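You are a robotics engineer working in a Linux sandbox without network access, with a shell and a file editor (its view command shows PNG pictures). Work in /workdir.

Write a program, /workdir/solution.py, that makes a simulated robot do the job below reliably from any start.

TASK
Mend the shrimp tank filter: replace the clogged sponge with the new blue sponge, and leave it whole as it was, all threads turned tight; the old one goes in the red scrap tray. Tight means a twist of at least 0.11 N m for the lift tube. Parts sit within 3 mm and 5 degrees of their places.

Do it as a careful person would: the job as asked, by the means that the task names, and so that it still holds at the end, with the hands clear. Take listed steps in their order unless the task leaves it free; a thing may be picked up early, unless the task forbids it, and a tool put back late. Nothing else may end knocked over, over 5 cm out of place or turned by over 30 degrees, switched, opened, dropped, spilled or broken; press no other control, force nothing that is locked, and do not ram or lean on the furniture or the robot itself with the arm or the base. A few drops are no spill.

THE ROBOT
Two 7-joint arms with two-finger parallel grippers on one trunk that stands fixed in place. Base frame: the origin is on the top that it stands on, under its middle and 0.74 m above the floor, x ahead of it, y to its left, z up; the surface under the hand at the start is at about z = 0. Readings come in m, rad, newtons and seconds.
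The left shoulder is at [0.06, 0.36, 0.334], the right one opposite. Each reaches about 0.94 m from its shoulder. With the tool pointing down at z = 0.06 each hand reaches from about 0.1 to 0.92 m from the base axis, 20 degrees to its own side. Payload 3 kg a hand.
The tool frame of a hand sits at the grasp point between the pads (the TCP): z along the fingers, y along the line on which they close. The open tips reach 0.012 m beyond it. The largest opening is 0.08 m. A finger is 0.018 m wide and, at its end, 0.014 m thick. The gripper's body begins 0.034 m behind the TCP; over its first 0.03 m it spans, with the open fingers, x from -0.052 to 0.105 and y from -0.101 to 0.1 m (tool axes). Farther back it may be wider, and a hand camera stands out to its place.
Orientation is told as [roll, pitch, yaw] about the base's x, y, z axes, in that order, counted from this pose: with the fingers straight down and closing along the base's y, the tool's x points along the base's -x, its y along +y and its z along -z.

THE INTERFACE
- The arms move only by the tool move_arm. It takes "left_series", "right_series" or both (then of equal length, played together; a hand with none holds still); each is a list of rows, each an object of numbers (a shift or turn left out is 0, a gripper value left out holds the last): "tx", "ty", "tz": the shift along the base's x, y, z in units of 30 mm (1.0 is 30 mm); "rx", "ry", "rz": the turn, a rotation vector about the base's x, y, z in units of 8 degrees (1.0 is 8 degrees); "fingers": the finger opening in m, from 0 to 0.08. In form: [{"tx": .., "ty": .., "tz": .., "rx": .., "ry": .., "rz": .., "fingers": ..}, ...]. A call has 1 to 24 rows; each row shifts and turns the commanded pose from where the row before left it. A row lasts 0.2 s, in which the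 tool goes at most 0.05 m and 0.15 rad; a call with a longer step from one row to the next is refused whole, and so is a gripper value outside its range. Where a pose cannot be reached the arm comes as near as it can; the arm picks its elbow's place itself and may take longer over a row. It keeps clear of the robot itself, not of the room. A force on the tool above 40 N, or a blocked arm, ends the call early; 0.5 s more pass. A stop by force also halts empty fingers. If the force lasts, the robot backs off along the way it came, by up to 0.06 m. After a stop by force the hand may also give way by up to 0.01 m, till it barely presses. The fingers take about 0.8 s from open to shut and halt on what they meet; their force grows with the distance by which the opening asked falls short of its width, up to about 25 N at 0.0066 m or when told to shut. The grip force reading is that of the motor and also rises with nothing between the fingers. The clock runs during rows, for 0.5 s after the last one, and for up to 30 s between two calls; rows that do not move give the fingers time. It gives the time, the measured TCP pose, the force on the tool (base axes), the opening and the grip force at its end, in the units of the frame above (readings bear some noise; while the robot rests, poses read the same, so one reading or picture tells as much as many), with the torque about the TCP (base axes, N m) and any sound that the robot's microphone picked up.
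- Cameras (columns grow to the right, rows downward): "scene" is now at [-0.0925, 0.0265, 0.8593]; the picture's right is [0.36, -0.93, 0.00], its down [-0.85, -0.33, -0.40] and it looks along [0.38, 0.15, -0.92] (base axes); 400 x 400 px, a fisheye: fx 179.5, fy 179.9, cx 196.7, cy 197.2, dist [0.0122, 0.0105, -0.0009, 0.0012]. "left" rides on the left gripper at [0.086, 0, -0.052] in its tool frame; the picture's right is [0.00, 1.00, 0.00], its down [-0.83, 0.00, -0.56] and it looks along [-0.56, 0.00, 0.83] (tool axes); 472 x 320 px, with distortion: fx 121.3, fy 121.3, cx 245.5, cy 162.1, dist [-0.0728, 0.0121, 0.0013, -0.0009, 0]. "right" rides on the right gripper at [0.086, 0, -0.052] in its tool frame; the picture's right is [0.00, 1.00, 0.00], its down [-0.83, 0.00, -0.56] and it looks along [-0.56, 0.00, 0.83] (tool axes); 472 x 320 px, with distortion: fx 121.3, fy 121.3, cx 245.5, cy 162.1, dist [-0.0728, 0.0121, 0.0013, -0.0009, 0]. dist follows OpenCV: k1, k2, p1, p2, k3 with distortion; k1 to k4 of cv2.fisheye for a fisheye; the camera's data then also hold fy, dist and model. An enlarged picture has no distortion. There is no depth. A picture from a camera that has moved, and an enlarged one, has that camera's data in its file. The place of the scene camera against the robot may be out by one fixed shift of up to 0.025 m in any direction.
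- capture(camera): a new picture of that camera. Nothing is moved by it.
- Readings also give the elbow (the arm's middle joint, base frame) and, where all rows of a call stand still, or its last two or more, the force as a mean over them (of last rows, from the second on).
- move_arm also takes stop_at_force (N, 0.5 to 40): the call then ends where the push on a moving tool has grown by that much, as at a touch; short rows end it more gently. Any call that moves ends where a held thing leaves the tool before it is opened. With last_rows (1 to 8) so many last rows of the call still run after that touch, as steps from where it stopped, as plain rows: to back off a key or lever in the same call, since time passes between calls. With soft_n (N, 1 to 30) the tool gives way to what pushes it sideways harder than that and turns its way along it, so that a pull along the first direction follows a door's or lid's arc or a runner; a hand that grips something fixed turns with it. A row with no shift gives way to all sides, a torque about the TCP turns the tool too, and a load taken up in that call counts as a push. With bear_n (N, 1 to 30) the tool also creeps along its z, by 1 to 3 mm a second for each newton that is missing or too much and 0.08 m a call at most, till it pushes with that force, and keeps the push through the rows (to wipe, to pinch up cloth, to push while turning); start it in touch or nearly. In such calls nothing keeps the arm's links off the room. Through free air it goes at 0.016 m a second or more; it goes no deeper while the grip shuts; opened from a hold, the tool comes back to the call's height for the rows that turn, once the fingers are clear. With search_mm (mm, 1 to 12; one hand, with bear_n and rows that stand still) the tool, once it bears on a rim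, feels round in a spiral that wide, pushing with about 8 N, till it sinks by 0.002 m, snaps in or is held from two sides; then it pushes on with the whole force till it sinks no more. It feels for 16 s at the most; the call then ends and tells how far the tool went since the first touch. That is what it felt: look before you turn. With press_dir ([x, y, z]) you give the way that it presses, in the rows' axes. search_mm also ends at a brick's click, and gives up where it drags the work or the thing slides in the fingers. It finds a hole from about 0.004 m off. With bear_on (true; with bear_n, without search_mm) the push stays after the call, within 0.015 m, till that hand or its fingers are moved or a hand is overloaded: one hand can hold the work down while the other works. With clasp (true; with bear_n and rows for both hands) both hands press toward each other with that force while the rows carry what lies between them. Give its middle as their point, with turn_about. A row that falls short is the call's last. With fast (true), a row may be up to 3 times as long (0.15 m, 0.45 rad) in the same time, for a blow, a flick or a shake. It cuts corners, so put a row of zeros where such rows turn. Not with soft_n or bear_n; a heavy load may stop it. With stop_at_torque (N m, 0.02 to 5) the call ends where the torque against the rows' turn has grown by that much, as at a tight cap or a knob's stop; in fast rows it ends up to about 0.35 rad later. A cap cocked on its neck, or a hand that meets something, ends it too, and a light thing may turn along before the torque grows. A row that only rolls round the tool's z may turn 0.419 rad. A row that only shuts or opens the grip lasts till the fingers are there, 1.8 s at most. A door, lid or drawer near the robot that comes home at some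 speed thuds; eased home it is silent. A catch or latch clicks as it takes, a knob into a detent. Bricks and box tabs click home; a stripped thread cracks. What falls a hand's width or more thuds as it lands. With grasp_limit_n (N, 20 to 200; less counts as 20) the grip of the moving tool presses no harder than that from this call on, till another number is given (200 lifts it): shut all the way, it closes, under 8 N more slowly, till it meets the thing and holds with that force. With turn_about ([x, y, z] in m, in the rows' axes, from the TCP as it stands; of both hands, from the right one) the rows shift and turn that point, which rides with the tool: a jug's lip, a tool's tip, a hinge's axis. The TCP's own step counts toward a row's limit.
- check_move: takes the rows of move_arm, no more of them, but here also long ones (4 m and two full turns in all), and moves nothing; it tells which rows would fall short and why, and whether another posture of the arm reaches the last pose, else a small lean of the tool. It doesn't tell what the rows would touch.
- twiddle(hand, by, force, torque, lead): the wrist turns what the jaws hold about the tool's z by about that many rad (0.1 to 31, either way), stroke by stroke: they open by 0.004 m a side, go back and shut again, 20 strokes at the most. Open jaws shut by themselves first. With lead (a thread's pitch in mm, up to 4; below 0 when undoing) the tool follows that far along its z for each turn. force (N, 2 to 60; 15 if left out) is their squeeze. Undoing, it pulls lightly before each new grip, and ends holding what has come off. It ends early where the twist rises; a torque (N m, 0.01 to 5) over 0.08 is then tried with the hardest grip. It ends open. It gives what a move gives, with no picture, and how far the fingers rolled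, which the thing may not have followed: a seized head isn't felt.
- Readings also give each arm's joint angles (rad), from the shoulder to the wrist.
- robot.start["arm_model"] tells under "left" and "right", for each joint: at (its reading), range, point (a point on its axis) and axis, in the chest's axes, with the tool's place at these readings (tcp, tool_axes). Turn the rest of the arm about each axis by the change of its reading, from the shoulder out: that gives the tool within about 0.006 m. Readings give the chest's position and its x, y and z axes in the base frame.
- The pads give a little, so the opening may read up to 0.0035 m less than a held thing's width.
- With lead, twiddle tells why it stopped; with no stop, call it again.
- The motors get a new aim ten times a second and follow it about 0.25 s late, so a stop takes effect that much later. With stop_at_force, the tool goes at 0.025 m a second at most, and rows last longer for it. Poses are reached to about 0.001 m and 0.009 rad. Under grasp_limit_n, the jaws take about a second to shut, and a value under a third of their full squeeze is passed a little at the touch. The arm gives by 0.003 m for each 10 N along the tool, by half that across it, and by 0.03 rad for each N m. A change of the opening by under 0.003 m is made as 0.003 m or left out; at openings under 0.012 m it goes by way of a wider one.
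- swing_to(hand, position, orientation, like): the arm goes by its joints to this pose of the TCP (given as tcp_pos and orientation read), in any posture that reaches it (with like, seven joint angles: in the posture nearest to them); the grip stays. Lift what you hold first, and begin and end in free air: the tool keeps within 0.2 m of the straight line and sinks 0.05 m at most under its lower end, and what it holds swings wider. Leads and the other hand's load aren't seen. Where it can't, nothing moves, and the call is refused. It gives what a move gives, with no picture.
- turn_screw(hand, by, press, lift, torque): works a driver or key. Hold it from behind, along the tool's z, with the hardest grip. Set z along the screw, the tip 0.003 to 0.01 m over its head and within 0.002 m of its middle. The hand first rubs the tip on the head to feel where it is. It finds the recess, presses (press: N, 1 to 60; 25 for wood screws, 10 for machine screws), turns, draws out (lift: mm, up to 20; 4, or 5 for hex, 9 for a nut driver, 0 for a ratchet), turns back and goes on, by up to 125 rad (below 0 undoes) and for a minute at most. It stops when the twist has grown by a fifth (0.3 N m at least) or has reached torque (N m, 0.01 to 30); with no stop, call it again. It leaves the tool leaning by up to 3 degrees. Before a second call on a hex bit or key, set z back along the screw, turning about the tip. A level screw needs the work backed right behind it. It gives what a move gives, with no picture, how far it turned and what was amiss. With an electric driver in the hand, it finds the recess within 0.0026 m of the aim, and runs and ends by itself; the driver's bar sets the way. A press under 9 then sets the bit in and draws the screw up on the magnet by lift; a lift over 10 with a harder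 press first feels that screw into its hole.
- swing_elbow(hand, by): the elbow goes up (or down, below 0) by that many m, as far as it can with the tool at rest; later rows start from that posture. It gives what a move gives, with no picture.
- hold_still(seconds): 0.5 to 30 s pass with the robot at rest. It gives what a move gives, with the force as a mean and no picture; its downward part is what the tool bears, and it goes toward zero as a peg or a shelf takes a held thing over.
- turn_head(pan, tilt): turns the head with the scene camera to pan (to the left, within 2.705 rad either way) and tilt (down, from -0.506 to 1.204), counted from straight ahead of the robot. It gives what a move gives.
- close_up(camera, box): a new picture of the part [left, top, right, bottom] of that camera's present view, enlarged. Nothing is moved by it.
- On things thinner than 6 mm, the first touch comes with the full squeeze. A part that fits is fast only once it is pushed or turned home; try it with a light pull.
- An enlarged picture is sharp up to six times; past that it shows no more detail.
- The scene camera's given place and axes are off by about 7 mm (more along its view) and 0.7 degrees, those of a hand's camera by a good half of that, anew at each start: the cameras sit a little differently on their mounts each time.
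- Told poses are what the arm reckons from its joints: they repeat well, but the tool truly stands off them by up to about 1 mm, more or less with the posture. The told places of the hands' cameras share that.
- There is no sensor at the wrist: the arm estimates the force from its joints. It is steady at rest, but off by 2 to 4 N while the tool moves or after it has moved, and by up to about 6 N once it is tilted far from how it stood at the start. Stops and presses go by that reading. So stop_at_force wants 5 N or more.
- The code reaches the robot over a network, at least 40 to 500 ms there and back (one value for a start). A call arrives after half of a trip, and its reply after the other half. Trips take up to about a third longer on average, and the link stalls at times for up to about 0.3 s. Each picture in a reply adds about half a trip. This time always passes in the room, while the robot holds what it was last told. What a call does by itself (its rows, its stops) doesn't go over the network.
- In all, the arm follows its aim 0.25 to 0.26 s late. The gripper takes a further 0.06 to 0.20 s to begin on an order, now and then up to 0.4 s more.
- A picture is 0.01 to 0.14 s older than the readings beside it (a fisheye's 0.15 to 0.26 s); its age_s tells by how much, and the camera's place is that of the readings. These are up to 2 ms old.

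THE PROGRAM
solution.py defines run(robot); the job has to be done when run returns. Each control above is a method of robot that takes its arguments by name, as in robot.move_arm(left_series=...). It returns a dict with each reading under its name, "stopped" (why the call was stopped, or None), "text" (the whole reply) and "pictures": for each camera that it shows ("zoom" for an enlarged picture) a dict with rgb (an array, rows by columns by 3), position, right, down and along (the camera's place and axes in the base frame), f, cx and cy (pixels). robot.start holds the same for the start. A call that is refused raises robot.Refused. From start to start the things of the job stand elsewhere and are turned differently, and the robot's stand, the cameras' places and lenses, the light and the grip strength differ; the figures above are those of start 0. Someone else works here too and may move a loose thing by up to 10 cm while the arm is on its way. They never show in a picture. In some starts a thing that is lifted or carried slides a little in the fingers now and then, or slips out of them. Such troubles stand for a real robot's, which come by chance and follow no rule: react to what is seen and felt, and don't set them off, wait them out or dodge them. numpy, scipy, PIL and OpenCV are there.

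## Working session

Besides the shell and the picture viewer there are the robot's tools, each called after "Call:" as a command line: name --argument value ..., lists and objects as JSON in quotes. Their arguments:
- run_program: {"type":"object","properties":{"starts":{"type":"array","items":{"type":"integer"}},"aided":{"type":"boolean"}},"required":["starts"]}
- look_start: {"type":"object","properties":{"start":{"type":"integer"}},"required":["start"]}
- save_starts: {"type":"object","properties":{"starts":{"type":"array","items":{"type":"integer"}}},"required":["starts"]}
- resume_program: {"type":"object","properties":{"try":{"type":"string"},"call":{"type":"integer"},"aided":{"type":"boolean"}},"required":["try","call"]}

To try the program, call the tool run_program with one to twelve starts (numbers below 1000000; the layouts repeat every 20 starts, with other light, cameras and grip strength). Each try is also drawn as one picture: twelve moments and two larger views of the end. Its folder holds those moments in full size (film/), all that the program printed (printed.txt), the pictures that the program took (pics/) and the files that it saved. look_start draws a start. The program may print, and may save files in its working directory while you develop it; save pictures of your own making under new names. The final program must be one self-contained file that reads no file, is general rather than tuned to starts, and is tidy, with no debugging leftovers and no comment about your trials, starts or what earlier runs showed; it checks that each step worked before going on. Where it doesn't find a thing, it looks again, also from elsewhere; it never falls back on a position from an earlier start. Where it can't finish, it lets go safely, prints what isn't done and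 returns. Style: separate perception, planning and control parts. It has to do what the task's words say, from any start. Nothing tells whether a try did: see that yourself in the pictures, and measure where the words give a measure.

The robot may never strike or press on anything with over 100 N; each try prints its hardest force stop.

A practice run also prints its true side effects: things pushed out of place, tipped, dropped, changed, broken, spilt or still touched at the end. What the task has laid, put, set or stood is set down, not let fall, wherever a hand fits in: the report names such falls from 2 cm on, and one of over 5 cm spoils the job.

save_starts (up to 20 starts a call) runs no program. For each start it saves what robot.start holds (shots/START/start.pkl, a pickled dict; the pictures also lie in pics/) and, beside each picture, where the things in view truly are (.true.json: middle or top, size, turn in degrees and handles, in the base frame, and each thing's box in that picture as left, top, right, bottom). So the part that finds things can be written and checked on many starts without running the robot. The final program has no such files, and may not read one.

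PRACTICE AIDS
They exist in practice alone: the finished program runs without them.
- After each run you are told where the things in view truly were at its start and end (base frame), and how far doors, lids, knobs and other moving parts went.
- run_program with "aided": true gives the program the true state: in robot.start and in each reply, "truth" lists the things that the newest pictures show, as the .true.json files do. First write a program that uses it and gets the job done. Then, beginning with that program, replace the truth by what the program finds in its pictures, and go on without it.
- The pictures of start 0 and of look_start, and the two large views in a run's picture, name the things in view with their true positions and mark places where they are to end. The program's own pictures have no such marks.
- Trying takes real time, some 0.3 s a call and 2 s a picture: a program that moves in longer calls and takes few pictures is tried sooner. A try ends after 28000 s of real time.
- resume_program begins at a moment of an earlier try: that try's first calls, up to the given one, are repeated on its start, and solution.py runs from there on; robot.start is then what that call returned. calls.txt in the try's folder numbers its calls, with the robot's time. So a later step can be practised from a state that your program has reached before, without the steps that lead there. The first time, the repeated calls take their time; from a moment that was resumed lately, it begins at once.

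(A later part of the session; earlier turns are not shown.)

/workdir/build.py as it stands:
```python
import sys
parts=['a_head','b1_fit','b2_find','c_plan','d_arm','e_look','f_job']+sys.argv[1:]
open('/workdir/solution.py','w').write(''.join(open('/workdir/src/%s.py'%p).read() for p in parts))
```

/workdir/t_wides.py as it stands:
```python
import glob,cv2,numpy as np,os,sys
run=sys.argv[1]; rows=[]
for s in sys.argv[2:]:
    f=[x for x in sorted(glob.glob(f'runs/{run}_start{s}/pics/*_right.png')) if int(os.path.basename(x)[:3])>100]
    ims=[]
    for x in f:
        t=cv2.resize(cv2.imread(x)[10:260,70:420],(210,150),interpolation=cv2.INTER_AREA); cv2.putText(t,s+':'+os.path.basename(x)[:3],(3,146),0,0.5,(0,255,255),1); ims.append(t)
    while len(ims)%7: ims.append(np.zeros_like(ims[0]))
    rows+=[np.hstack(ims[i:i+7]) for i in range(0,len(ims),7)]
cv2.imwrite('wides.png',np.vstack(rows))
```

View /workdir/ends_091.png

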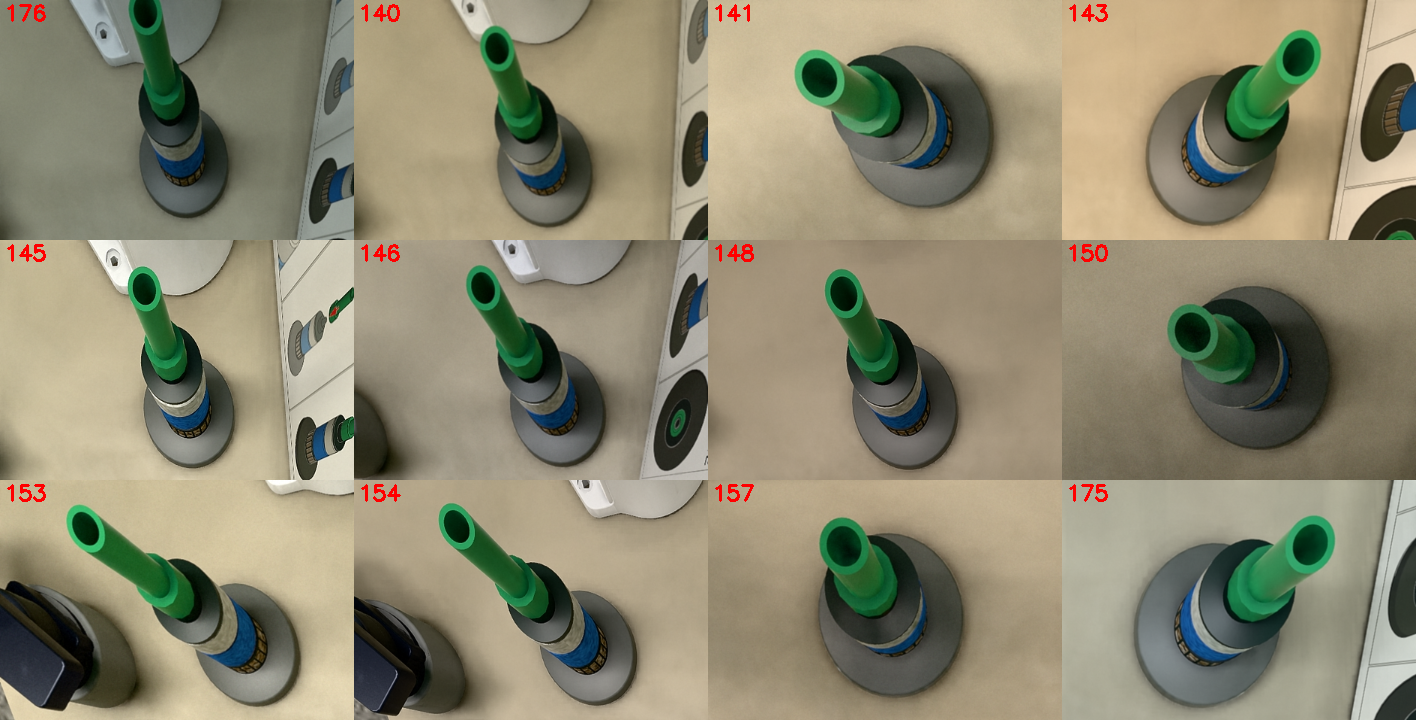

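```bash
cd /workdir && python3 build.py x_rig x_test x_check && python3 -c "import solution"
```

```text
(no output)
```

Call:
resume_program --try "091_start176" --call 691 --aided true

```text
start 176: the program ran to its end; ended at 702 s after 17 calls; force stops 0; side effects: filter tube is still touched; picture: runs/092_start176/film.png
truly, at the start (base frame, m): sponge filter foot middle [0.196, 0.266, 0.068], turned -75.0 degrees; filter stone basket middle [0.196, 0.266, 0.032], turned -75.0 degrees; blue sponge middle [0.258, 0.12, 0.018], turned 140.0 degrees; white sponge middle [0.196, 0.266, 0.093], turned -75.0 degrees; filter top plate middle [0.196, 0.266, 0.114], turned -75.0 degrees; lift tube middle [0.196, 0.266, 0.157], turned -75.0 degrees; clogged sponge middle [0.196, 0.266, 0.062], turned -75.0 degrees; filter scrap top [0.435, 0.015, 0.004], turned -28.0 degrees; sponge filter leaflet middle [0.371, 0.442, 0.133], turned -50.0 degrees; red scrap tray middle [0.435, 0.015, 0.015], turned -28.0 degrees
truly, at the end (base frame, m): sponge filter foot middle [0.195, 0.256, 0.068], turned -80.0 degrees; filter stone basket middle [0.195, 0.256, 0.032], turned -80.0 degrees; blue sponge middle [0.195, 0.256, 0.062], turned 132.0 degrees; white sponge middle [0.195, 0.256, 0.093], turned -72.0 degrees; filter top plate middle [0.195, 0.256, 0.113], turned -159.0 degrees; lift tube middle [0.195, 0.256, 0.156], turned 30.0 degrees; clogged sponge middle [0.451, 0.006, 0.022], turned -80.0 degrees; filter scrap top [0.435, 0.015, 0.004], turned -28.0 degrees; sponge filter leaflet middle [0.371, 0.442, 0.133], turned -50.0 degrees; red scrap tray middle [0.435, 0.015, 0.015], turned -28.0 degrees
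TEST grip 28 phase 111 | free -10: foot -9 thread -1 | pressed -20: foot +0 thread +0 | pressed -20: foot +0 thread +0
```

Call:
resume_program --try "091_start140" --call 466 --aided true

```text
start 140: the program ran to its end; ended at 656 s after 17 calls; force stops 0; side effects: filter tube is still touched; picture: runs/093_start140/film.png
truly, at the start (base frame, m): sponge filter foot middle [0.201, 0.237, 0.068], turned 25.0 degrees; filter stone basket middle [0.201, 0.237, 0.032], turned 25.0 degrees; blue sponge middle [0.133, 0.1, 0.018], turned 23.0 degrees; white sponge middle [0.201, 0.237, 0.093], turned 25.0 degrees; filter top plate middle [0.201, 0.237, 0.114], turned 25.0 degrees; lift tube middle [0.201, 0.237, 0.157], turned 25.0 degrees; clogged sponge middle [0.201, 0.237, 0.062], turned 25.0 degrees; filter scrap top [0.315, 0.014, 0.004], turned -9.0 degrees; sponge filter leaflet middle [0.329, 0.453, 0.133], turned -43.0 degrees; red scrap tray middle [0.315, 0.014, 0.015], turned -9.0 degrees
truly, at the end (base frame, m): sponge filter foot middle [0.198, 0.23, 0.068], turned 16.0 degrees; filter stone basket middle [0.197, 0.229, 0.032], turned 16.0 degrees; blue sponge middle [0.198, 0.229, 0.062], turned 13.0 degrees; white sponge middle [0.198, 0.229, 0.093], turned 17.0 degrees; filter top plate middle [0.198, 0.229, 0.113], turned 16.0 degrees; lift tube middle [0.198, 0.23, 0.156], turned 67.0 degrees; clogged sponge middle [0.315, 0.014, 0.022], turned 42.0 degrees; filter scrap top [0.315, 0.014, 0.004], turned -9.0 degrees; sponge filter leaflet middle [0.329, 0.453, 0.133], turned -43.0 degrees; red scrap tray middle [0.315, 0.014, 0.015], turned -9.0 degrees
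TEST grip 37 phase 53 | free -10: foot -9 thread -1 | pressed -20: foot +0 thread -1 | pressed -20: foot +0 thread +0
```

Call:
resume_program --try "091_start141" --call 463 --aided true

```text
start 141: the program ran to its end; ended at 602 s after 17 calls; force stops 0; side effects: filter tube is still touched; picture: runs/094_start141/film.png
truly, at the start (base frame, m): sponge filter foot middle [0.251, 0.137, 0.068], turned -27.0 degrees; filter stone basket middle [0.251, 0.137, 0.032], turned -27.0 degrees; blue sponge middle [0.431, 0.164, 0.018], turned 122.0 degrees; white sponge middle [0.251, 0.137, 0.093], turned -27.0 degrees; filter top plate middle [0.251, 0.137, 0.114], turned -27.0 degrees; lift tube middle [0.251, 0.137, 0.157], turned -27.0 degrees; clogged sponge middle [0.251, 0.137, 0.062], turned -27.0 degrees; filter scrap top [0.411, -0.089, 0.004], turned -163.0 degrees; sponge filter leaflet middle [0.489, 0.331, 0.133], turned -47.0 degrees; red scrap tray middle [0.411, -0.089, 0.015], turned -163.0 degrees
truly, at the end (base frame, m): sponge filter foot middle [0.248, 0.137, 0.068], turned -32.0 degrees; filter stone basket middle [0.248, 0.137, 0.032], turned -32.0 degrees; blue sponge middle [0.248, 0.136, 0.062], turned 167.0 degrees; white sponge middle [0.248, 0.136, 0.093], turned -35.0 degrees; filter top plate middle [0.248, 0.136, 0.113], turned -111.0 degrees; lift tube middle [0.248, 0.137, 0.156], turned 17.0 degrees; clogged sponge middle [0.409, -0.088, 0.022], turned -61.0 degrees; filter scrap top [0.41, -0.088, 0.004], turned -163.0 degrees; sponge filter leaflet middle [0.489, 0.331, 0.133], turned -47.0 degrees; red scrap tray middle [0.41, -0.088, 0.015], turned -163.0 degrees
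TEST grip 43 phase 52 | free -10: foot -9 thread +0 | pressed -20: foot +0 thread -2 | pressed -20: foot +0 thread -1
```

Call:
resume_program --try "091_start143" --call 457 --aided true

```text
start 143: the program ran to its end; ended at 546 s after 17 calls; force stops 0; side effects: filter tube is still touched; picture: runs/095_start143/film.png
truly, at the start (base frame, m): sponge filter foot middle [0.347, 0.3, 0.068], turned -76.0 degrees; filter stone basket middle [0.347, 0.3, 0.032], turned -76.0 degrees; blue sponge middle [0.194, 0.241, 0.018], turned -136.0 degrees; white sponge middle [0.347, 0.3, 0.093], turned -76.0 degrees; filter top plate middle [0.347, 0.3, 0.114], turned -76.0 degrees; lift tube middle [0.347, 0.3, 0.157], turned -76.0 degrees; clogged sponge middle [0.347, 0.3, 0.062], turned -76.0 degrees; filter scrap top [0.364, 0.056, 0.004], turned 11.0 degrees; sponge filter leaflet middle [0.441, 0.497, 0.133], turned -45.0 degrees; red scrap tray middle [0.364, 0.056, 0.015], turned 11.0 degrees
truly, at the end (base frame, m): sponge filter foot middle [0.343, 0.294, 0.068], turned -82.0 degrees; filter stone basket middle [0.343, 0.294, 0.032], turned -82.0 degrees; blue sponge middle [0.344, 0.293, 0.062], turned -128.0 degrees; white sponge middle [0.344, 0.294, 0.092], turned -83.0 degrees; filter top plate middle [0.344, 0.293, 0.113], turned -82.0 degrees; lift tube middle [0.343, 0.294, 0.156], turned -35.0 degrees; clogged sponge middle [0.363, 0.057, 0.022], turned -109.0 degrees; filter scrap top [0.364, 0.056, 0.004], turned 11.0 degrees; sponge filter leaflet middle [0.441, 0.497, 0.133], turned -45.0 degrees; red scrap tray middle [0.364, 0.056, 0.015], turned 11.0 degrees
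TEST grip 27 phase 50 | free -10: foot -7 thread -3 | pressed -20: foot +0 thread +0 | pressed -20: foot +0 thread +0
```

Call:
resume_program --try "091_start145" --call 467 --aided true

```text
start 145: the program ran to its end; ended at 535 s after 17 calls; force stops 0; side effects: filter tube is still touched; picture: runs/096_start145/film.png
truly, at the start (base frame, m): sponge filter foot middle [0.2, 0.238, 0.068], turned -34.0 degrees; filter stone basket middle [0.2, 0.238, 0.032], turned -34.0 degrees; blue sponge middle [0.178, 0.043, 0.018], turned -34.0 degrees; white sponge middle [0.2, 0.238, 0.093], turned -34.0 degrees; filter top plate middle [0.2, 0.238, 0.114], turned -34.0 degrees; lift tube middle [0.2, 0.238, 0.157], turned -34.0 degrees; clogged sponge middle [0.2, 0.238, 0.062], turned -34.0 degrees; filter scrap top [0.44, -0.03, 0.004], turned -46.0 degrees; sponge filter leaflet middle [0.34, 0.402, 0.133], turned -36.0 degrees; red scrap tray middle [0.44, -0.03, 0.015], turned -46.0 degrees
truly, at the end (base frame, m): sponge filter foot middle [0.199, 0.235, 0.068], turned -42.0 degrees; filter stone basket middle [0.2, 0.235, 0.032], turned -42.0 degrees; blue sponge middle [0.199, 0.235, 0.062], turned -30.0 degrees; white sponge middle [0.2, 0.235, 0.093], turned -54.0 degrees; filter top plate middle [0.198, 0.236, 0.113], turned -42.0 degrees; lift tube middle [0.199, 0.235, 0.156], turned 10.0 degrees; clogged sponge middle [0.424, -0.015, 0.022], turned -47.0 degrees; filter scrap top [0.439, -0.029, 0.004], turned -46.0 degrees; sponge filter leaflet middle [0.34, 0.402, 0.133], turned -36.0 degrees; red scrap tray middle [0.439, -0.029, 0.015], turned -46.0 degrees
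TEST grip 44 phase 53 | free -10: foot -9 thread -1 | pressed -20: foot -1 thread +0 | pressed -20: foot -1 thread +0
```

Call:
resume_program --try "091_start146" --call 521 --aided true

```text
start 146: the program ran to its end; ended at 597 s after 17 calls; force stops 0; side effects: filter tube is still touched; picture: runs/097_start146/film.png
truly, at the start (base frame, m): sponge filter foot middle [0.17, 0.21, 0.068], turned 22.0 degrees; filter stone basket middle [0.17, 0.21, 0.032], turned 22.0 degrees; blue sponge middle [0.266, 0.066, 0.018], turned 84.0 degrees; white sponge middle [0.17, 0.21, 0.093], turned 22.0 degrees; filter top plate middle [0.17, 0.21, 0.114], turned 22.0 degrees; lift tube middle [0.17, 0.21, 0.157], turned 22.0 degrees; clogged sponge middle [0.17, 0.21, 0.062], turned 22.0 degrees; filter scrap top [0.41, -0.043, 0.004], turned -46.0 degrees; sponge filter leaflet middle [0.262, 0.446, 0.133], turned -56.0 degrees; red scrap tray middle [0.41, -0.043, 0.015], turned -46.0 degrees
truly, at the end (base frame, m): sponge filter foot middle [0.174, 0.206, 0.068], turned 18.0 degrees; filter stone basket middle [0.174, 0.205, 0.032], turned 19.0 degrees; blue sponge middle [0.175, 0.206, 0.062], turned 90.0 degrees; white sponge middle [0.175, 0.206, 0.093], turned 24.0 degrees; filter top plate middle [0.175, 0.206, 0.113], turned 73.0 degrees; lift tube middle [0.174, 0.206, 0.156], turned 57.0 degrees; clogged sponge middle [0.394, -0.028, 0.022], turned 13.0 degrees; filter scrap top [0.41, -0.043, 0.004], turned -46.0 degrees; sponge filter leaflet middle [0.262, 0.446, 0.133], turned -56.0 degrees; red scrap tray middle [0.41, -0.043, 0.015], turned -46.0 degrees
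TEST grip 36 phase 40 | free -10: foot -9 thread -1 | pressed -20: foot +0 thread +0 | pressed -20: foot +0 thread +0
```

Call:
resume_program --try "091_start148" --call 479 --aided true

```text
start 148: the program ran to its end; ended at 679 s after 17 calls; force stops 0; side effects: filter tube is still touched; picture: runs/098_start148/film.png
truly, at the start (base frame, m): sponge filter foot middle [0.219, 0.206, 0.068], turned 11.0 degrees; filter stone basket middle [0.219, 0.206, 0.032], turned 11.0 degrees; blue sponge middle [0.467, 0.112, 0.018], turned -144.0 degrees; white sponge middle [0.219, 0.206, 0.093], turned 11.0 degrees; filter top plate middle [0.219, 0.206, 0.114], turned 11.0 degrees; lift tube middle [0.219, 0.206, 0.157], turned 11.0 degrees; clogged sponge middle [0.219, 0.206, 0.062], turned 11.0 degrees; filter scrap top [0.616, 0.135, 0.004], turned -40.0 degrees; sponge filter leaflet middle [0.405, 0.493, 0.133], turned -50.0 degrees; red scrap tray middle [0.616, 0.135, 0.015], turned -40.0 degrees
truly, at the end (base frame, m): sponge filter foot middle [0.216, 0.203, 0.068], turned -6.0 degrees; filter stone basket middle [0.216, 0.203, 0.032], turned -5.0 degrees; blue sponge middle [0.216, 0.203, 0.062], turned 11.0 degrees; white sponge middle [0.216, 0.204, 0.092], turned 5.0 degrees; filter top plate middle [0.216, 0.204, 0.113], turned -4.0 degrees; lift tube middle [0.216, 0.203, 0.156], turned 45.0 degrees; clogged sponge middle [0.623, 0.146, 0.022], turned -39.0 degrees; filter scrap top [0.616, 0.135, 0.004], turned -40.0 degrees; sponge filter leaflet middle [0.405, 0.493, 0.133], turned -50.0 degrees; red scrap tray middle [0.616, 0.135, 0.015], turned -40.0 degrees
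TEST grip 23 phase 52 | free -10: foot -8 thread -2 | pressed -20: foot +0 thread +0 | pressed -20: foot -1 thread +1
```

Call:
resume_program --try "091_start150" --call 493 --aided true

```text
start 150: the program ran to its end; ended at 599 s after 17 calls; force stops 0; side effects: filter tube is still touched; picture: runs/099_start150/film.png
truly, at the start (base frame, m): sponge filter foot middle [0.291, 0.142, 0.068], turned -5.0 degrees; filter stone basket middle [0.291, 0.142, 0.032], turned -5.0 degrees; blue sponge middle [0.441, 0.052, 0.018], turned 44.0 degrees; white sponge middle [0.291, 0.142, 0.093], turned -5.0 degrees; filter top plate middle [0.291, 0.142, 0.114], turned -5.0 degrees; lift tube middle [0.291, 0.142, 0.157], turned -5.0 degrees; clogged sponge middle [0.291, 0.142, 0.062], turned -5.0 degrees; filter scrap top [0.422, -0.125, 0.004], turned -73.0 degrees; sponge filter leaflet middle [0.409, 0.404, 0.133], turned -55.0 degrees; red scrap tray middle [0.422, -0.125, 0.015], turned -73.0 degrees
truly, at the end (base frame, m): sponge filter foot middle [0.289, 0.141, 0.068], turned -15.0 degrees; filter stone basket middle [0.289, 0.141, 0.032], turned -15.0 degrees; blue sponge middle [0.289, 0.141, 0.062], turned 47.0 degrees; white sponge middle [0.289, 0.141, 0.093], turned -18.0 degrees; filter top plate middle [0.289, 0.141, 0.113], turned -13.0 degrees; lift tube middle [0.289, 0.141, 0.156], turned 36.0 degrees; clogged sponge middle [0.413, -0.104, 0.022], turned -63.0 degrees; filter scrap top [0.422, -0.125, 0.004], turned -73.0 degrees; sponge filter leaflet middle [0.409, 0.404, 0.133], turned -55.0 degrees; red scrap tray middle [0.422, -0.125, 0.015], turned -73.0 degrees
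TEST grip 23 phase 51 | free -10: foot -10 thread +0 | pressed -20: foot +0 thread +0 | pressed -20: foot -1 thread +0
```

Call:
resume_program --try "091_start153" --call 455 --aided true

```text
start 153: the program ran to its end; ended at 537 s after 17 calls; force stops 0; side effects: filter tube is still touched; picture: runs/100_start153/film.png
truly, at the start (base frame, m): sponge filter foot middle [0.125, 0.144, 0.068], turned -25.0 degrees; filter stone basket middle [0.125, 0.144, 0.032], turned -25.0 degrees; blue sponge middle [0.179, -0.027, 0.018], turned -87.0 degrees; white sponge middle [0.125, 0.144, 0.093], turned -25.0 degrees; filter top plate middle [0.125, 0.144, 0.114], turned -25.0 degrees; lift tube middle [0.125, 0.144, 0.157], turned -25.0 degrees; clogged sponge middle [0.125, 0.144, 0.062], turned -25.0 degrees; filter scrap top [0.41, 0.026, 0.004], turned 141.0 degrees; sponge filter leaflet middle [0.404, 0.312, 0.133], turned -46.0 degrees; red scrap tray middle [0.41, 0.026, 0.015], turned 141.0 degrees
truly, at the end (base frame, m): sponge filter foot middle [0.124, 0.137, 0.068], turned -28.0 degrees; filter stone basket middle [0.124, 0.137, 0.032], turned -28.0 degrees; blue sponge middle [0.124, 0.137, 0.062], turned -88.0 degrees; white sponge middle [0.125, 0.137, 0.092], turned -20.0 degrees; filter top plate middle [0.125, 0.137, 0.113], turned -38.0 degrees; lift tube middle [0.124, 0.137, 0.156], turned 18.0 degrees; clogged sponge middle [0.408, 0.028, 0.022], turned -51.0 degrees; filter scrap top [0.41, 0.026, 0.004], turned 141.0 degrees; sponge filter leaflet middle [0.404, 0.312, 0.133], turned -46.0 degrees; red scrap tray middle [0.41, 0.026, 0.015], turned 141.0 degrees
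TEST grip 33 phase 47 | free -10: foot -10 thread +0 | pressed -20: foot +0 thread -1 | pressed -20: foot +0 thread +0
```

Call:
resume_program --try "091_start154" --call 539 --aided true

```text
start 154: the program ran to its end; ended at 672 s after 17 calls; force stops 0; side effects: filter tube is still touched; picture: runs/101_start154/film.png
truly, at the start (base frame, m): sponge filter foot middle [0.145, 0.167, 0.068], turned -63.0 degrees; filter stone basket middle [0.145, 0.167, 0.032], turned -63.0 degrees; blue sponge middle [0.398, 0.133, 0.018], turned -95.0 degrees; white sponge middle [0.145, 0.167, 0.093], turned -63.0 degrees; filter top plate middle [0.145, 0.167, 0.114], turned -63.0 degrees; lift tube middle [0.145, 0.167, 0.157], turned -63.0 degrees; clogged sponge middle [0.145, 0.167, 0.062], turned -63.0 degrees; filter scrap top [0.438, -0.059, 0.004], turned -48.0 degrees; sponge filter leaflet middle [0.434, 0.411, 0.133], turned -44.0 degrees; red scrap tray middle [0.438, -0.059, 0.015], turned -48.0 degrees
truly, at the end (base frame, m): sponge filter foot middle [0.138, 0.162, 0.068], turned -72.0 degrees; filter stone basket middle [0.138, 0.162, 0.032], turned -72.0 degrees; blue sponge middle [0.138, 0.162, 0.062], turned 132.0 degrees; white sponge middle [0.139, 0.162, 0.093], turned -69.0 degrees; filter top plate middle [0.139, 0.162, 0.113], turned -70.0 degrees; lift tube middle [0.138, 0.162, 0.156], turned -23.0 degrees; clogged sponge middle [0.422, -0.043, 0.022], turned -82.0 degrees; filter scrap top [0.437, -0.06, 0.004], turned -48.0 degrees; sponge filter leaflet middle [0.434, 0.411, 0.133], turned -44.0 degrees; red scrap tray middle [0.437, -0.06, 0.015], turned -48.0 degrees
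TEST grip 28 phase 50 | free -10: foot -9 thread -1 | pressed -20: foot +0 thread +0 | pressed -20: foot +0 thread +0
```

Call:
resume_program --try "091_start157" --call 486 --aided true

```text
start 157: the program ran to its end; ended at 607 s after 17 calls; force stops 0; side effects: filter tube is still touched; picture: runs/102_start157/film.png
truly, at the start (base frame, m): sponge filter foot middle [0.272, 0.189, 0.068], turned 13.0 degrees; filter stone basket middle [0.272, 0.189, 0.032], turned 13.0 degrees; blue sponge middle [0.327, -0.006, 0.018], turned 128.0 degrees; white sponge middle [0.272, 0.189, 0.093], turned 13.0 degrees; filter top plate middle [0.272, 0.189, 0.114], turned 13.0 degrees; lift tube middle [0.272, 0.189, 0.157], turned 13.0 degrees; clogged sponge middle [0.272, 0.189, 0.062], turned 13.0 degrees; filter scrap top [0.541, 0.192, 0.004], turned 40.0 degrees; sponge filter leaflet middle [0.393, 0.463, 0.133], turned -44.0 degrees; red scrap tray middle [0.541, 0.192, 0.015], turned 40.0 degrees
truly, at the end (base frame, m): sponge filter foot middle [0.269, 0.184, 0.068], turned 7.0 degrees; filter stone basket middle [0.269, 0.185, 0.032], turned 7.0 degrees; blue sponge middle [0.27, 0.185, 0.062], turned 167.0 degrees; white sponge middle [0.269, 0.184, 0.093], turned 10.0 degrees; filter top plate middle [0.269, 0.184, 0.113], turned 178.0 degrees; lift tube middle [0.269, 0.184, 0.156], turned 54.0 degrees; clogged sponge middle [0.539, 0.191, 0.022], turned -6.0 degrees; filter scrap top [0.541, 0.192, 0.004], turned 40.0 degrees; sponge filter leaflet middle [0.393, 0.463, 0.133], turned -44.0 degrees; red scrap tray middle [0.541, 0.192, 0.015], turned 40.0 degrees
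TEST grip 43 phase 49 | free -10: foot -9 thread -1 | pressed -20: foot +0 thread -2 | pressed -20: foot -1 thread +1
```

Call:
resume_program --try "091_start175" --call 499 --aided true

```text
start 175: the program ran to its end; ended at 574 s after 17 calls; force stops 0; side effects: filter tube is still touched; picture: runs/103_start175/film.png
truly, at the start (base frame, m): sponge filter foot middle [0.371, 0.301, 0.068], turned -90.0 degrees; filter stone basket middle [0.371, 0.301, 0.032], turned -90.0 degrees; blue sponge middle [0.233, 0.159, 0.018], turned 28.0 degrees; white sponge middle [0.371, 0.301, 0.093], turned -90.0 degrees; filter top plate middle [0.371, 0.301, 0.114], turned -90.0 degrees; lift tube middle [0.371, 0.301, 0.157], turned -90.0 degrees; clogged sponge middle [0.371, 0.301, 0.062], turned -90.0 degrees; filter scrap top [0.516, 0.166, 0.004], turned -26.0 degrees; sponge filter leaflet middle [0.474, 0.505, 0.133], turned -46.0 degrees; red scrap tray middle [0.516, 0.166, 0.015], turned -26.0 degrees
truly, at the end (base frame, m): sponge filter foot middle [0.366, 0.294, 0.068], turned -97.0 degrees; filter stone basket middle [0.366, 0.295, 0.032], turned -97.0 degrees; blue sponge middle [0.366, 0.295, 0.062], turned -107.0 degrees; white sponge middle [0.366, 0.295, 0.093], turned -45.0 degrees; filter top plate middle [0.366, 0.294, 0.113], turned -97.0 degrees; lift tube middle [0.366, 0.294, 0.156], turned -45.0 degrees; clogged sponge middle [0.496, 0.175, 0.022], turned -103.0 degrees; filter scrap top [0.516, 0.165, 0.004], turned -27.0 degrees; sponge filter leaflet middle [0.474, 0.505, 0.133], turned -46.0 degrees; red scrap tray middle [0.516, 0.165, 0.015], turned -27.0 degrees
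TEST grip 30 phase 56 | free -10: foot -9 thread -1 | pressed -20: foot +0 thread -3 | pressed -20: foot +0 thread +0
```

```bash
cd /workdir && python3 build.py && cmp solution.py solution_091.py && echo restored && python3 t_wides.py 091 150 154
```

```text
restored
```

View /workdir/wides.png

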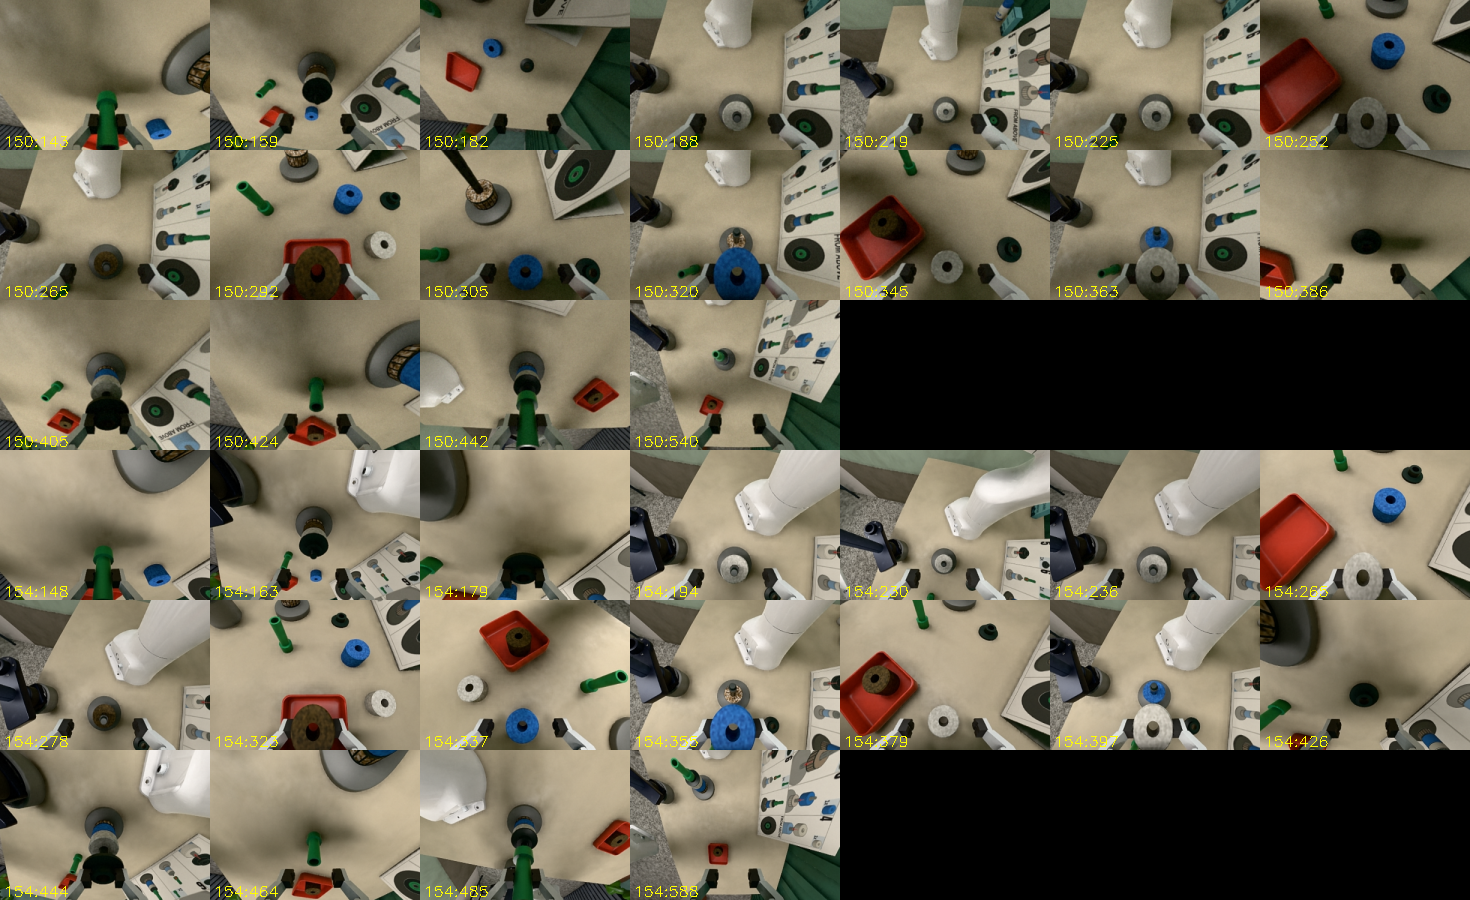

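Call:
run_program --starts '[162,164,167,169,171,172,178,179]'

```text
start 162: the program ran to its end; ended at 522 s after 473 calls; force stops 1, the hardest at 40 N; side effects: none; picture: runs/104_start162/film.png
truly, at the start (base frame, m): sponge filter foot middle [0.234, 0.142, 0.068], turned -55.0 degrees; filter stone basket middle [0.234, 0.142, 0.032], turned -55.0 degrees; blue sponge middle [0.373, 0.008, 0.018], turned 37.0 degrees; white sponge middle [0.234, 0.142, 0.093], turned -55.0 degrees; filter top plate middle [0.234, 0.142, 0.114], turned -55.0 degrees; lift tube middle [0.234, 0.142, 0.157], turned -55.0 degrees; clogged sponge middle [0.234, 0.142, 0.062], turned -55.0 degrees; filter scrap top [0.517, -0.101, 0.004], turned -53.0 degrees; sponge filter leaflet middle [0.458, 0.272, 0.133], turned -38.0 degrees; red scrap tray middle [0.517, -0.101, 0.015], turned -53.0 degrees
truly, at the end (base frame, m): sponge filter foot middle [0.226, 0.138, 0.068], turned -49.0 degrees; filter stone basket middle [0.226, 0.138, 0.032], turned -49.0 degrees; blue sponge middle [0.226, 0.139, 0.062], turned -90.0 degrees; white sponge middle [0.226, 0.138, 0.093], turned -44.0 degrees; filter top plate middle [0.227, 0.138, 0.114], turned -58.0 degrees; lift tube middle [0.226, 0.138, 0.157], turned -8.0 degrees; clogged sponge middle [0.511, -0.086, 0.022], turned -125.0 degrees; filter scrap top [0.517, -0.102, 0.004], turned -67.0 degrees; sponge filter leaflet middle [0.458, 0.272, 0.133], turned -38.0 degrees; red scrap tray middle [0.517, -0.102, 0.015], turned -67.0 degrees
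The filter is mended and the clogged sponge is in the scrap tray.

start 164: the program ran to its end; ended at 729 s after 543 calls; force stops 0; side effects: none; picture: runs/104_start164/film.png
truly, at the start (base frame, m): sponge filter foot middle [0.293, 0.216, 0.068], turned -38.0 degrees; filter stone basket middle [0.293, 0.216, 0.032], turned -38.0 degrees; blue sponge middle [0.533, 0.074, 0.018], turned -41.0 degrees; white sponge middle [0.293, 0.216, 0.093], turned -38.0 degrees; filter top plate middle [0.293, 0.216, 0.114], turned -38.0 degrees; lift tube middle [0.293, 0.216, 0.157], turned -38.0 degrees; clogged sponge middle [0.293, 0.216, 0.062], turned -38.0 degrees; filter scrap top [0.6, -0.061, 0.004], turned -61.0 degrees; sponge filter leaflet middle [0.52, 0.353, 0.133], turned -42.0 degrees; red scrap tray middle [0.6, -0.061, 0.015], turned -61.0 degrees
truly, at the end (base frame, m): sponge filter foot middle [0.292, 0.205, 0.068], turned -42.0 degrees; filter stone basket middle [0.292, 0.204, 0.032], turned -42.0 degrees; blue sponge middle [0.292, 0.204, 0.062], turned 107.0 degrees; white sponge middle [0.292, 0.204, 0.093], turned -30.0 degrees; filter top plate middle [0.292, 0.204, 0.114], turned -36.0 degrees; lift tube middle [0.292, 0.205, 0.157], turned -162.0 degrees; clogged sponge middle [0.598, -0.06, 0.022], turned -50.0 degrees; filter scrap top [0.596, -0.053, 0.004], turned -61.0 degrees; sponge filter leaflet middle [0.52, 0.353, 0.133], turned -42.0 degrees; red scrap tray middle [0.596, -0.053, 0.015], turned -61.0 degrees
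Setback: the lift tube has slipped from the hand.
The filter is mended and the clogged sponge is in the scrap tray.

start 167: the program ran to its end; ended at 517 s after 473 calls; force stops 0; side effects: none; picture: runs/104_start167/film.png
truly, at the start (base frame, m): sponge filter foot middle [0.303, 0.168, 0.068], turned -113.0 degrees; filter stone basket middle [0.303, 0.168, 0.032], turned -113.0 degrees; blue sponge middle [0.252, -0.001, 0.018], turned -67.0 degrees; white sponge middle [0.303, 0.168, 0.093], turned -113.0 degrees; filter top plate middle [0.303, 0.168, 0.114], turned -113.0 degrees; lift tube middle [0.303, 0.168, 0.157], turned -113.0 degrees; clogged sponge middle [0.303, 0.168, 0.062], turned -113.0 degrees; filter scrap top [0.522, -0.07, 0.004], turned -39.0 degrees; sponge filter leaflet middle [0.416, 0.407, 0.133], turned -30.0 degrees; red scrap tray middle [0.522, -0.07, 0.015], turned -39.0 degrees
truly, at the end (base frame, m): sponge filter foot middle [0.299, 0.163, 0.068], turned -110.0 degrees; filter stone basket middle [0.299, 0.163, 0.032], turned -110.0 degrees; blue sponge middle [0.3, 0.163, 0.062], turned -73.0 degrees; white sponge middle [0.299, 0.162, 0.093], turned -114.0 degrees; filter top plate middle [0.3, 0.162, 0.114], turned -110.0 degrees; lift tube middle [0.299, 0.163, 0.157], turned -58.0 degrees; clogged sponge middle [0.519, -0.069, 0.022], turned -107.0 degrees; filter scrap top [0.52, -0.069, 0.004], turned -39.0 degrees; sponge filter leaflet middle [0.416, 0.407, 0.133], turned -30.0 degrees; red scrap tray middle [0.52, -0.069, 0.015], turned -39.0 degrees
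The filter is mended and the clogged sponge is in the scrap tray.

start 169: the program ran to its end; ended at 579 s after 522 calls; force stops 0; side effects: none; picture: runs/104_start169/film.png
truly, at the start (base frame, m): sponge filter foot middle [0.262, 0.288, 0.068], turned -70.0 degrees; filter stone basket middle [0.262, 0.288, 0.032], turned -70.0 degrees; blue sponge middle [0.344, 0.126, 0.018], turned 167.0 degrees; white sponge middle [0.262, 0.288, 0.093], turned -70.0 degrees; filter top plate middle [0.262, 0.288, 0.114], turned -70.0 degrees; lift tube middle [0.262, 0.288, 0.157], turned -70.0 degrees; clogged sponge middle [0.262, 0.288, 0.062], turned -70.0 degrees; filter scrap top [0.374, -0.089, 0.004], turned 54.0 degrees; sponge filter leaflet middle [0.437, 0.411, 0.133], turned -50.0 degrees; red scrap tray middle [0.374, -0.089, 0.015], turned 54.0 degrees
truly, at the end (base frame, m): sponge filter foot middle [0.261, 0.282, 0.068], turned -71.0 degrees; filter stone basket middle [0.261, 0.282, 0.032], turned -71.0 degrees; blue sponge middle [0.261, 0.283, 0.062], turned -180.0 degrees; white sponge middle [0.262, 0.282, 0.093], turned -67.0 degrees; filter top plate middle [0.262, 0.282, 0.114], turned -48.0 degrees; lift tube middle [0.261, 0.282, 0.157], turned -27.0 degrees; clogged sponge middle [0.372, -0.088, 0.022], turned -63.0 degrees; filter scrap top [0.371, -0.087, 0.004], turned 54.0 degrees; sponge filter leaflet middle [0.437, 0.411, 0.133], turned -50.0 degrees; red scrap tray middle [0.371, -0.087, 0.015], turned 54.0 degrees
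The filter is mended and the clogged sponge is in the scrap tray.

start 171: the program ran to its end; ended at 826 s after 580 calls; force stops 0; side effects: none; picture: runs/104_start171/film.png
truly, at the start (base frame, m): sponge filter foot middle [0.251, 0.334, 0.068], turned -82.0 degrees; filter stone basket middle [0.251, 0.334, 0.032], turned -82.0 degrees; blue sponge middle [0.413, 0.115, 0.018], turned -44.0 degrees; white sponge middle [0.251, 0.334, 0.093], turned -82.0 degrees; filter top plate middle [0.251, 0.334, 0.114], turned -82.0 degrees; lift tube middle [0.251, 0.334, 0.157], turned -82.0 degrees; clogged sponge middle [0.251, 0.334, 0.062], turned -82.0 degrees; filter scrap top [0.392, -0.063, 0.004], turned 8.0 degrees; sponge filter leaflet middle [0.466, 0.429, 0.133], turned -49.0 degrees; red scrap tray middle [0.392, -0.063, 0.015], turned 8.0 degrees
truly, at the end (base frame, m): sponge filter foot middle [0.249, 0.325, 0.068], turned -94.0 degrees; filter stone basket middle [0.249, 0.326, 0.032], turned -100.0 degrees; blue sponge middle [0.249, 0.326, 0.062], turned -33.0 degrees; white sponge middle [0.249, 0.326, 0.093], turned -79.0 degrees; filter top plate middle [0.248, 0.325, 0.114], turned -93.0 degrees; lift tube middle [0.249, 0.325, 0.157], turned -77.0 degrees; clogged sponge middle [0.391, -0.062, 0.022], turned -145.0 degrees; filter scrap top [0.392, -0.062, 0.004], turned 8.0 degrees; red scrap tray middle [0.392, -0.062, 0.015], turned 8.0 degrees; sponge filter leaflet middle [0.466, 0.429, 0.133], turned -49.0 degrees
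Setback: the clogged sponge has slipped from the hand.
Setback: the clogged sponge has slipped from the hand.
The filter is mended and the clogged sponge is in the scrap tray.

start 172: the program ran to its end; ended at 783 s after 521 calls; force stops 0; side effects: none; picture: runs/104_start172/film.png
truly, at the start (base frame, m): sponge filter foot middle [0.339, 0.285, 0.068], turned -52.0 degrees; filter stone basket middle [0.339, 0.285, 0.032], turned -52.0 degrees; blue sponge middle [0.33, 0.056, 0.018], turned -66.0 degrees; white sponge middle [0.339, 0.285, 0.093], turned -52.0 degrees; filter top plate middle [0.339, 0.285, 0.114], turned -52.0 degrees; lift tube middle [0.339, 0.285, 0.157], turned -52.0 degrees; clogged sponge middle [0.339, 0.285, 0.062], turned -52.0 degrees; filter scrap top [0.556, 0.073, 0.004], turned -36.0 degrees; sponge filter leaflet middle [0.526, 0.391, 0.133], turned -46.0 degrees; red scrap tray middle [0.556, 0.073, 0.015], turned -36.0 degrees
truly, at the end (base frame, m): sponge filter foot middle [0.334, 0.282, 0.068], turned -55.0 degrees; filter stone basket middle [0.334, 0.282, 0.032], turned -55.0 degrees; blue sponge middle [0.334, 0.282, 0.062], turned -103.0 degrees; white sponge middle [0.334, 0.281, 0.093], turned -74.0 degrees; filter top plate middle [0.334, 0.282, 0.114], turned -42.0 degrees; lift tube middle [0.334, 0.282, 0.157], turned -55.0 degrees; clogged sponge middle [0.553, 0.074, 0.022], turned -100.0 degrees; filter scrap top [0.556, 0.073, 0.004], turned -36.0 degrees; red scrap tray middle [0.556, 0.073, 0.015], turned -36.0 degrees; sponge filter leaflet middle [0.526, 0.391, 0.133], turned -46.0 degrees
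Setback: something has been moved.
The filter is mended and the clogged sponge is in the scrap tray.

start 178: the program ran to its end; ended at 576 s after 473 calls; force stops 0; side effects: none; picture: runs/104_start178/film.png
truly, at the start (base frame, m): sponge filter foot middle [0.228, 0.222, 0.068], turned -20.0 degrees; filter stone basket middle [0.228, 0.222, 0.032], turned -20.0 degrees; blue sponge middle [0.419, 0.076, 0.018], turned 13.0 degrees; white sponge middle [0.228, 0.222, 0.093], turned -20.0 degrees; filter top plate middle [0.228, 0.222, 0.114], turned -20.0 degrees; lift tube middle [0.228, 0.222, 0.157], turned -20.0 degrees; clogged sponge middle [0.228, 0.222, 0.062], turned -20.0 degrees; filter scrap top [0.452, -0.106, 0.004], turned -30.0 degrees; sponge filter leaflet middle [0.476, 0.36, 0.133], turned -41.0 degrees; red scrap tray middle [0.452, -0.106, 0.015], turned -30.0 degrees; water test box middle [0.212, 0.721, 0.05], turned -50.0 degrees
truly, at the end (base frame, m): sponge filter foot middle [0.224, 0.217, 0.068], turned -19.0 degrees; filter stone basket middle [0.224, 0.217, 0.032], turned -19.0 degrees; blue sponge middle [0.224, 0.217, 0.062], turned 41.0 degrees; white sponge middle [0.224, 0.217, 0.093], turned -27.0 degrees; filter top plate middle [0.225, 0.216, 0.114], turned -18.0 degrees; lift tube middle [0.224, 0.217, 0.157], turned 34.0 degrees; clogged sponge middle [0.457, -0.094, 0.022], turned -65.0 degrees; filter scrap top [0.452, -0.106, 0.004], turned -30.0 degrees; sponge filter leaflet middle [0.476, 0.36, 0.133], turned -41.0 degrees; red scrap tray middle [0.452, -0.106, 0.015], turned -30.0 degrees
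The filter is mended and the clogged sponge is in the scrap tray.

start 179: the program ran to its end; ended at 638 s after 510 calls; force stops 0; side effects: none; picture: runs/104_start179/film.png
truly, at the start (base frame, m): sponge filter foot middle [0.199, 0.239, 0.068], turned -56.0 degrees; filter stone basket middle [0.199, 0.239, 0.032], turned -56.0 degrees; blue sponge middle [0.273, 0.007, 0.018], turned 40.0 degrees; white sponge middle [0.199, 0.239, 0.093], turned -56.0 degrees; filter top plate middle [0.199, 0.239, 0.114], turned -56.0 degrees; lift tube middle [0.199, 0.239, 0.157], turned -56.0 degrees; clogged sponge middle [0.199, 0.239, 0.062], turned -56.0 degrees; filter scrap top [0.467, 0.011, 0.004], turned 38.0 degrees; sponge filter leaflet middle [0.36, 0.368, 0.133], turned -46.0 degrees; red scrap tray middle [0.467, 0.011, 0.015], turned 38.0 degrees
truly, at the end (base frame, m): sponge filter foot middle [0.197, 0.234, 0.068], turned -49.0 degrees; filter stone basket middle [0.197, 0.234, 0.032], turned -50.0 degrees; blue sponge middle [0.198, 0.234, 0.062], turned -23.0 degrees; white sponge middle [0.197, 0.234, 0.093], turned -42.0 degrees; filter top plate middle [0.197, 0.233, 0.114], turned -14.0 degrees; lift tube middle [0.197, 0.234, 0.157], turned -72.0 degrees; clogged sponge middle [0.463, 0.012, 0.022], turned -59.0 degrees; filter scrap top [0.466, 0.011, 0.004], turned 38.0 degrees; sponge filter leaflet middle [0.36, 0.368, 0.133], turned -46.0 degrees; red scrap tray middle [0.466, 0.011, 0.015], turned 38.0 degrees
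The filter is mended and the clogged sponge is in the scrap tray.
```

```bash
cd /workdir; python3 t_wides.py 104 162 164; grep -v -E "move_arm$|check_move$|close_up$" runs/104_start162/calls.txt | tr '\n' ';' | cut -c1-2500
```

```text
2 4.5 s swing_to;5 8.4 s capture;11 12.8 s capture;15 15.3 s capture;17 17.0 s swing_to;47 25.9 s capture;51 30.5 s capture;55 35.1 s capture;67 47.5 s hold_still;77 61.6 s hold_still;90 78.2 s hold_still;99 91.5 s hold_still;108 104.8 s hold_still;113 112.9 s hold_still;123 127.4 s capture;136 140.2 s capture;150 155.1 s capture;162 167.9 s capture;168 175.6 s hold_still;186 191.9 s capture;199 206.3 s capture;210 220.2 s hold_still;219 230.0 s capture;226 239.5 s hold_still;236 252.8 s capture;251 265.7 s capture;277 293.0 s capture;296 307.6 s capture;320 330.7 s capture;339 348.6 s capture;359 368.7 s capture;377 389.2 s capture;472 521.5 s capture;
```

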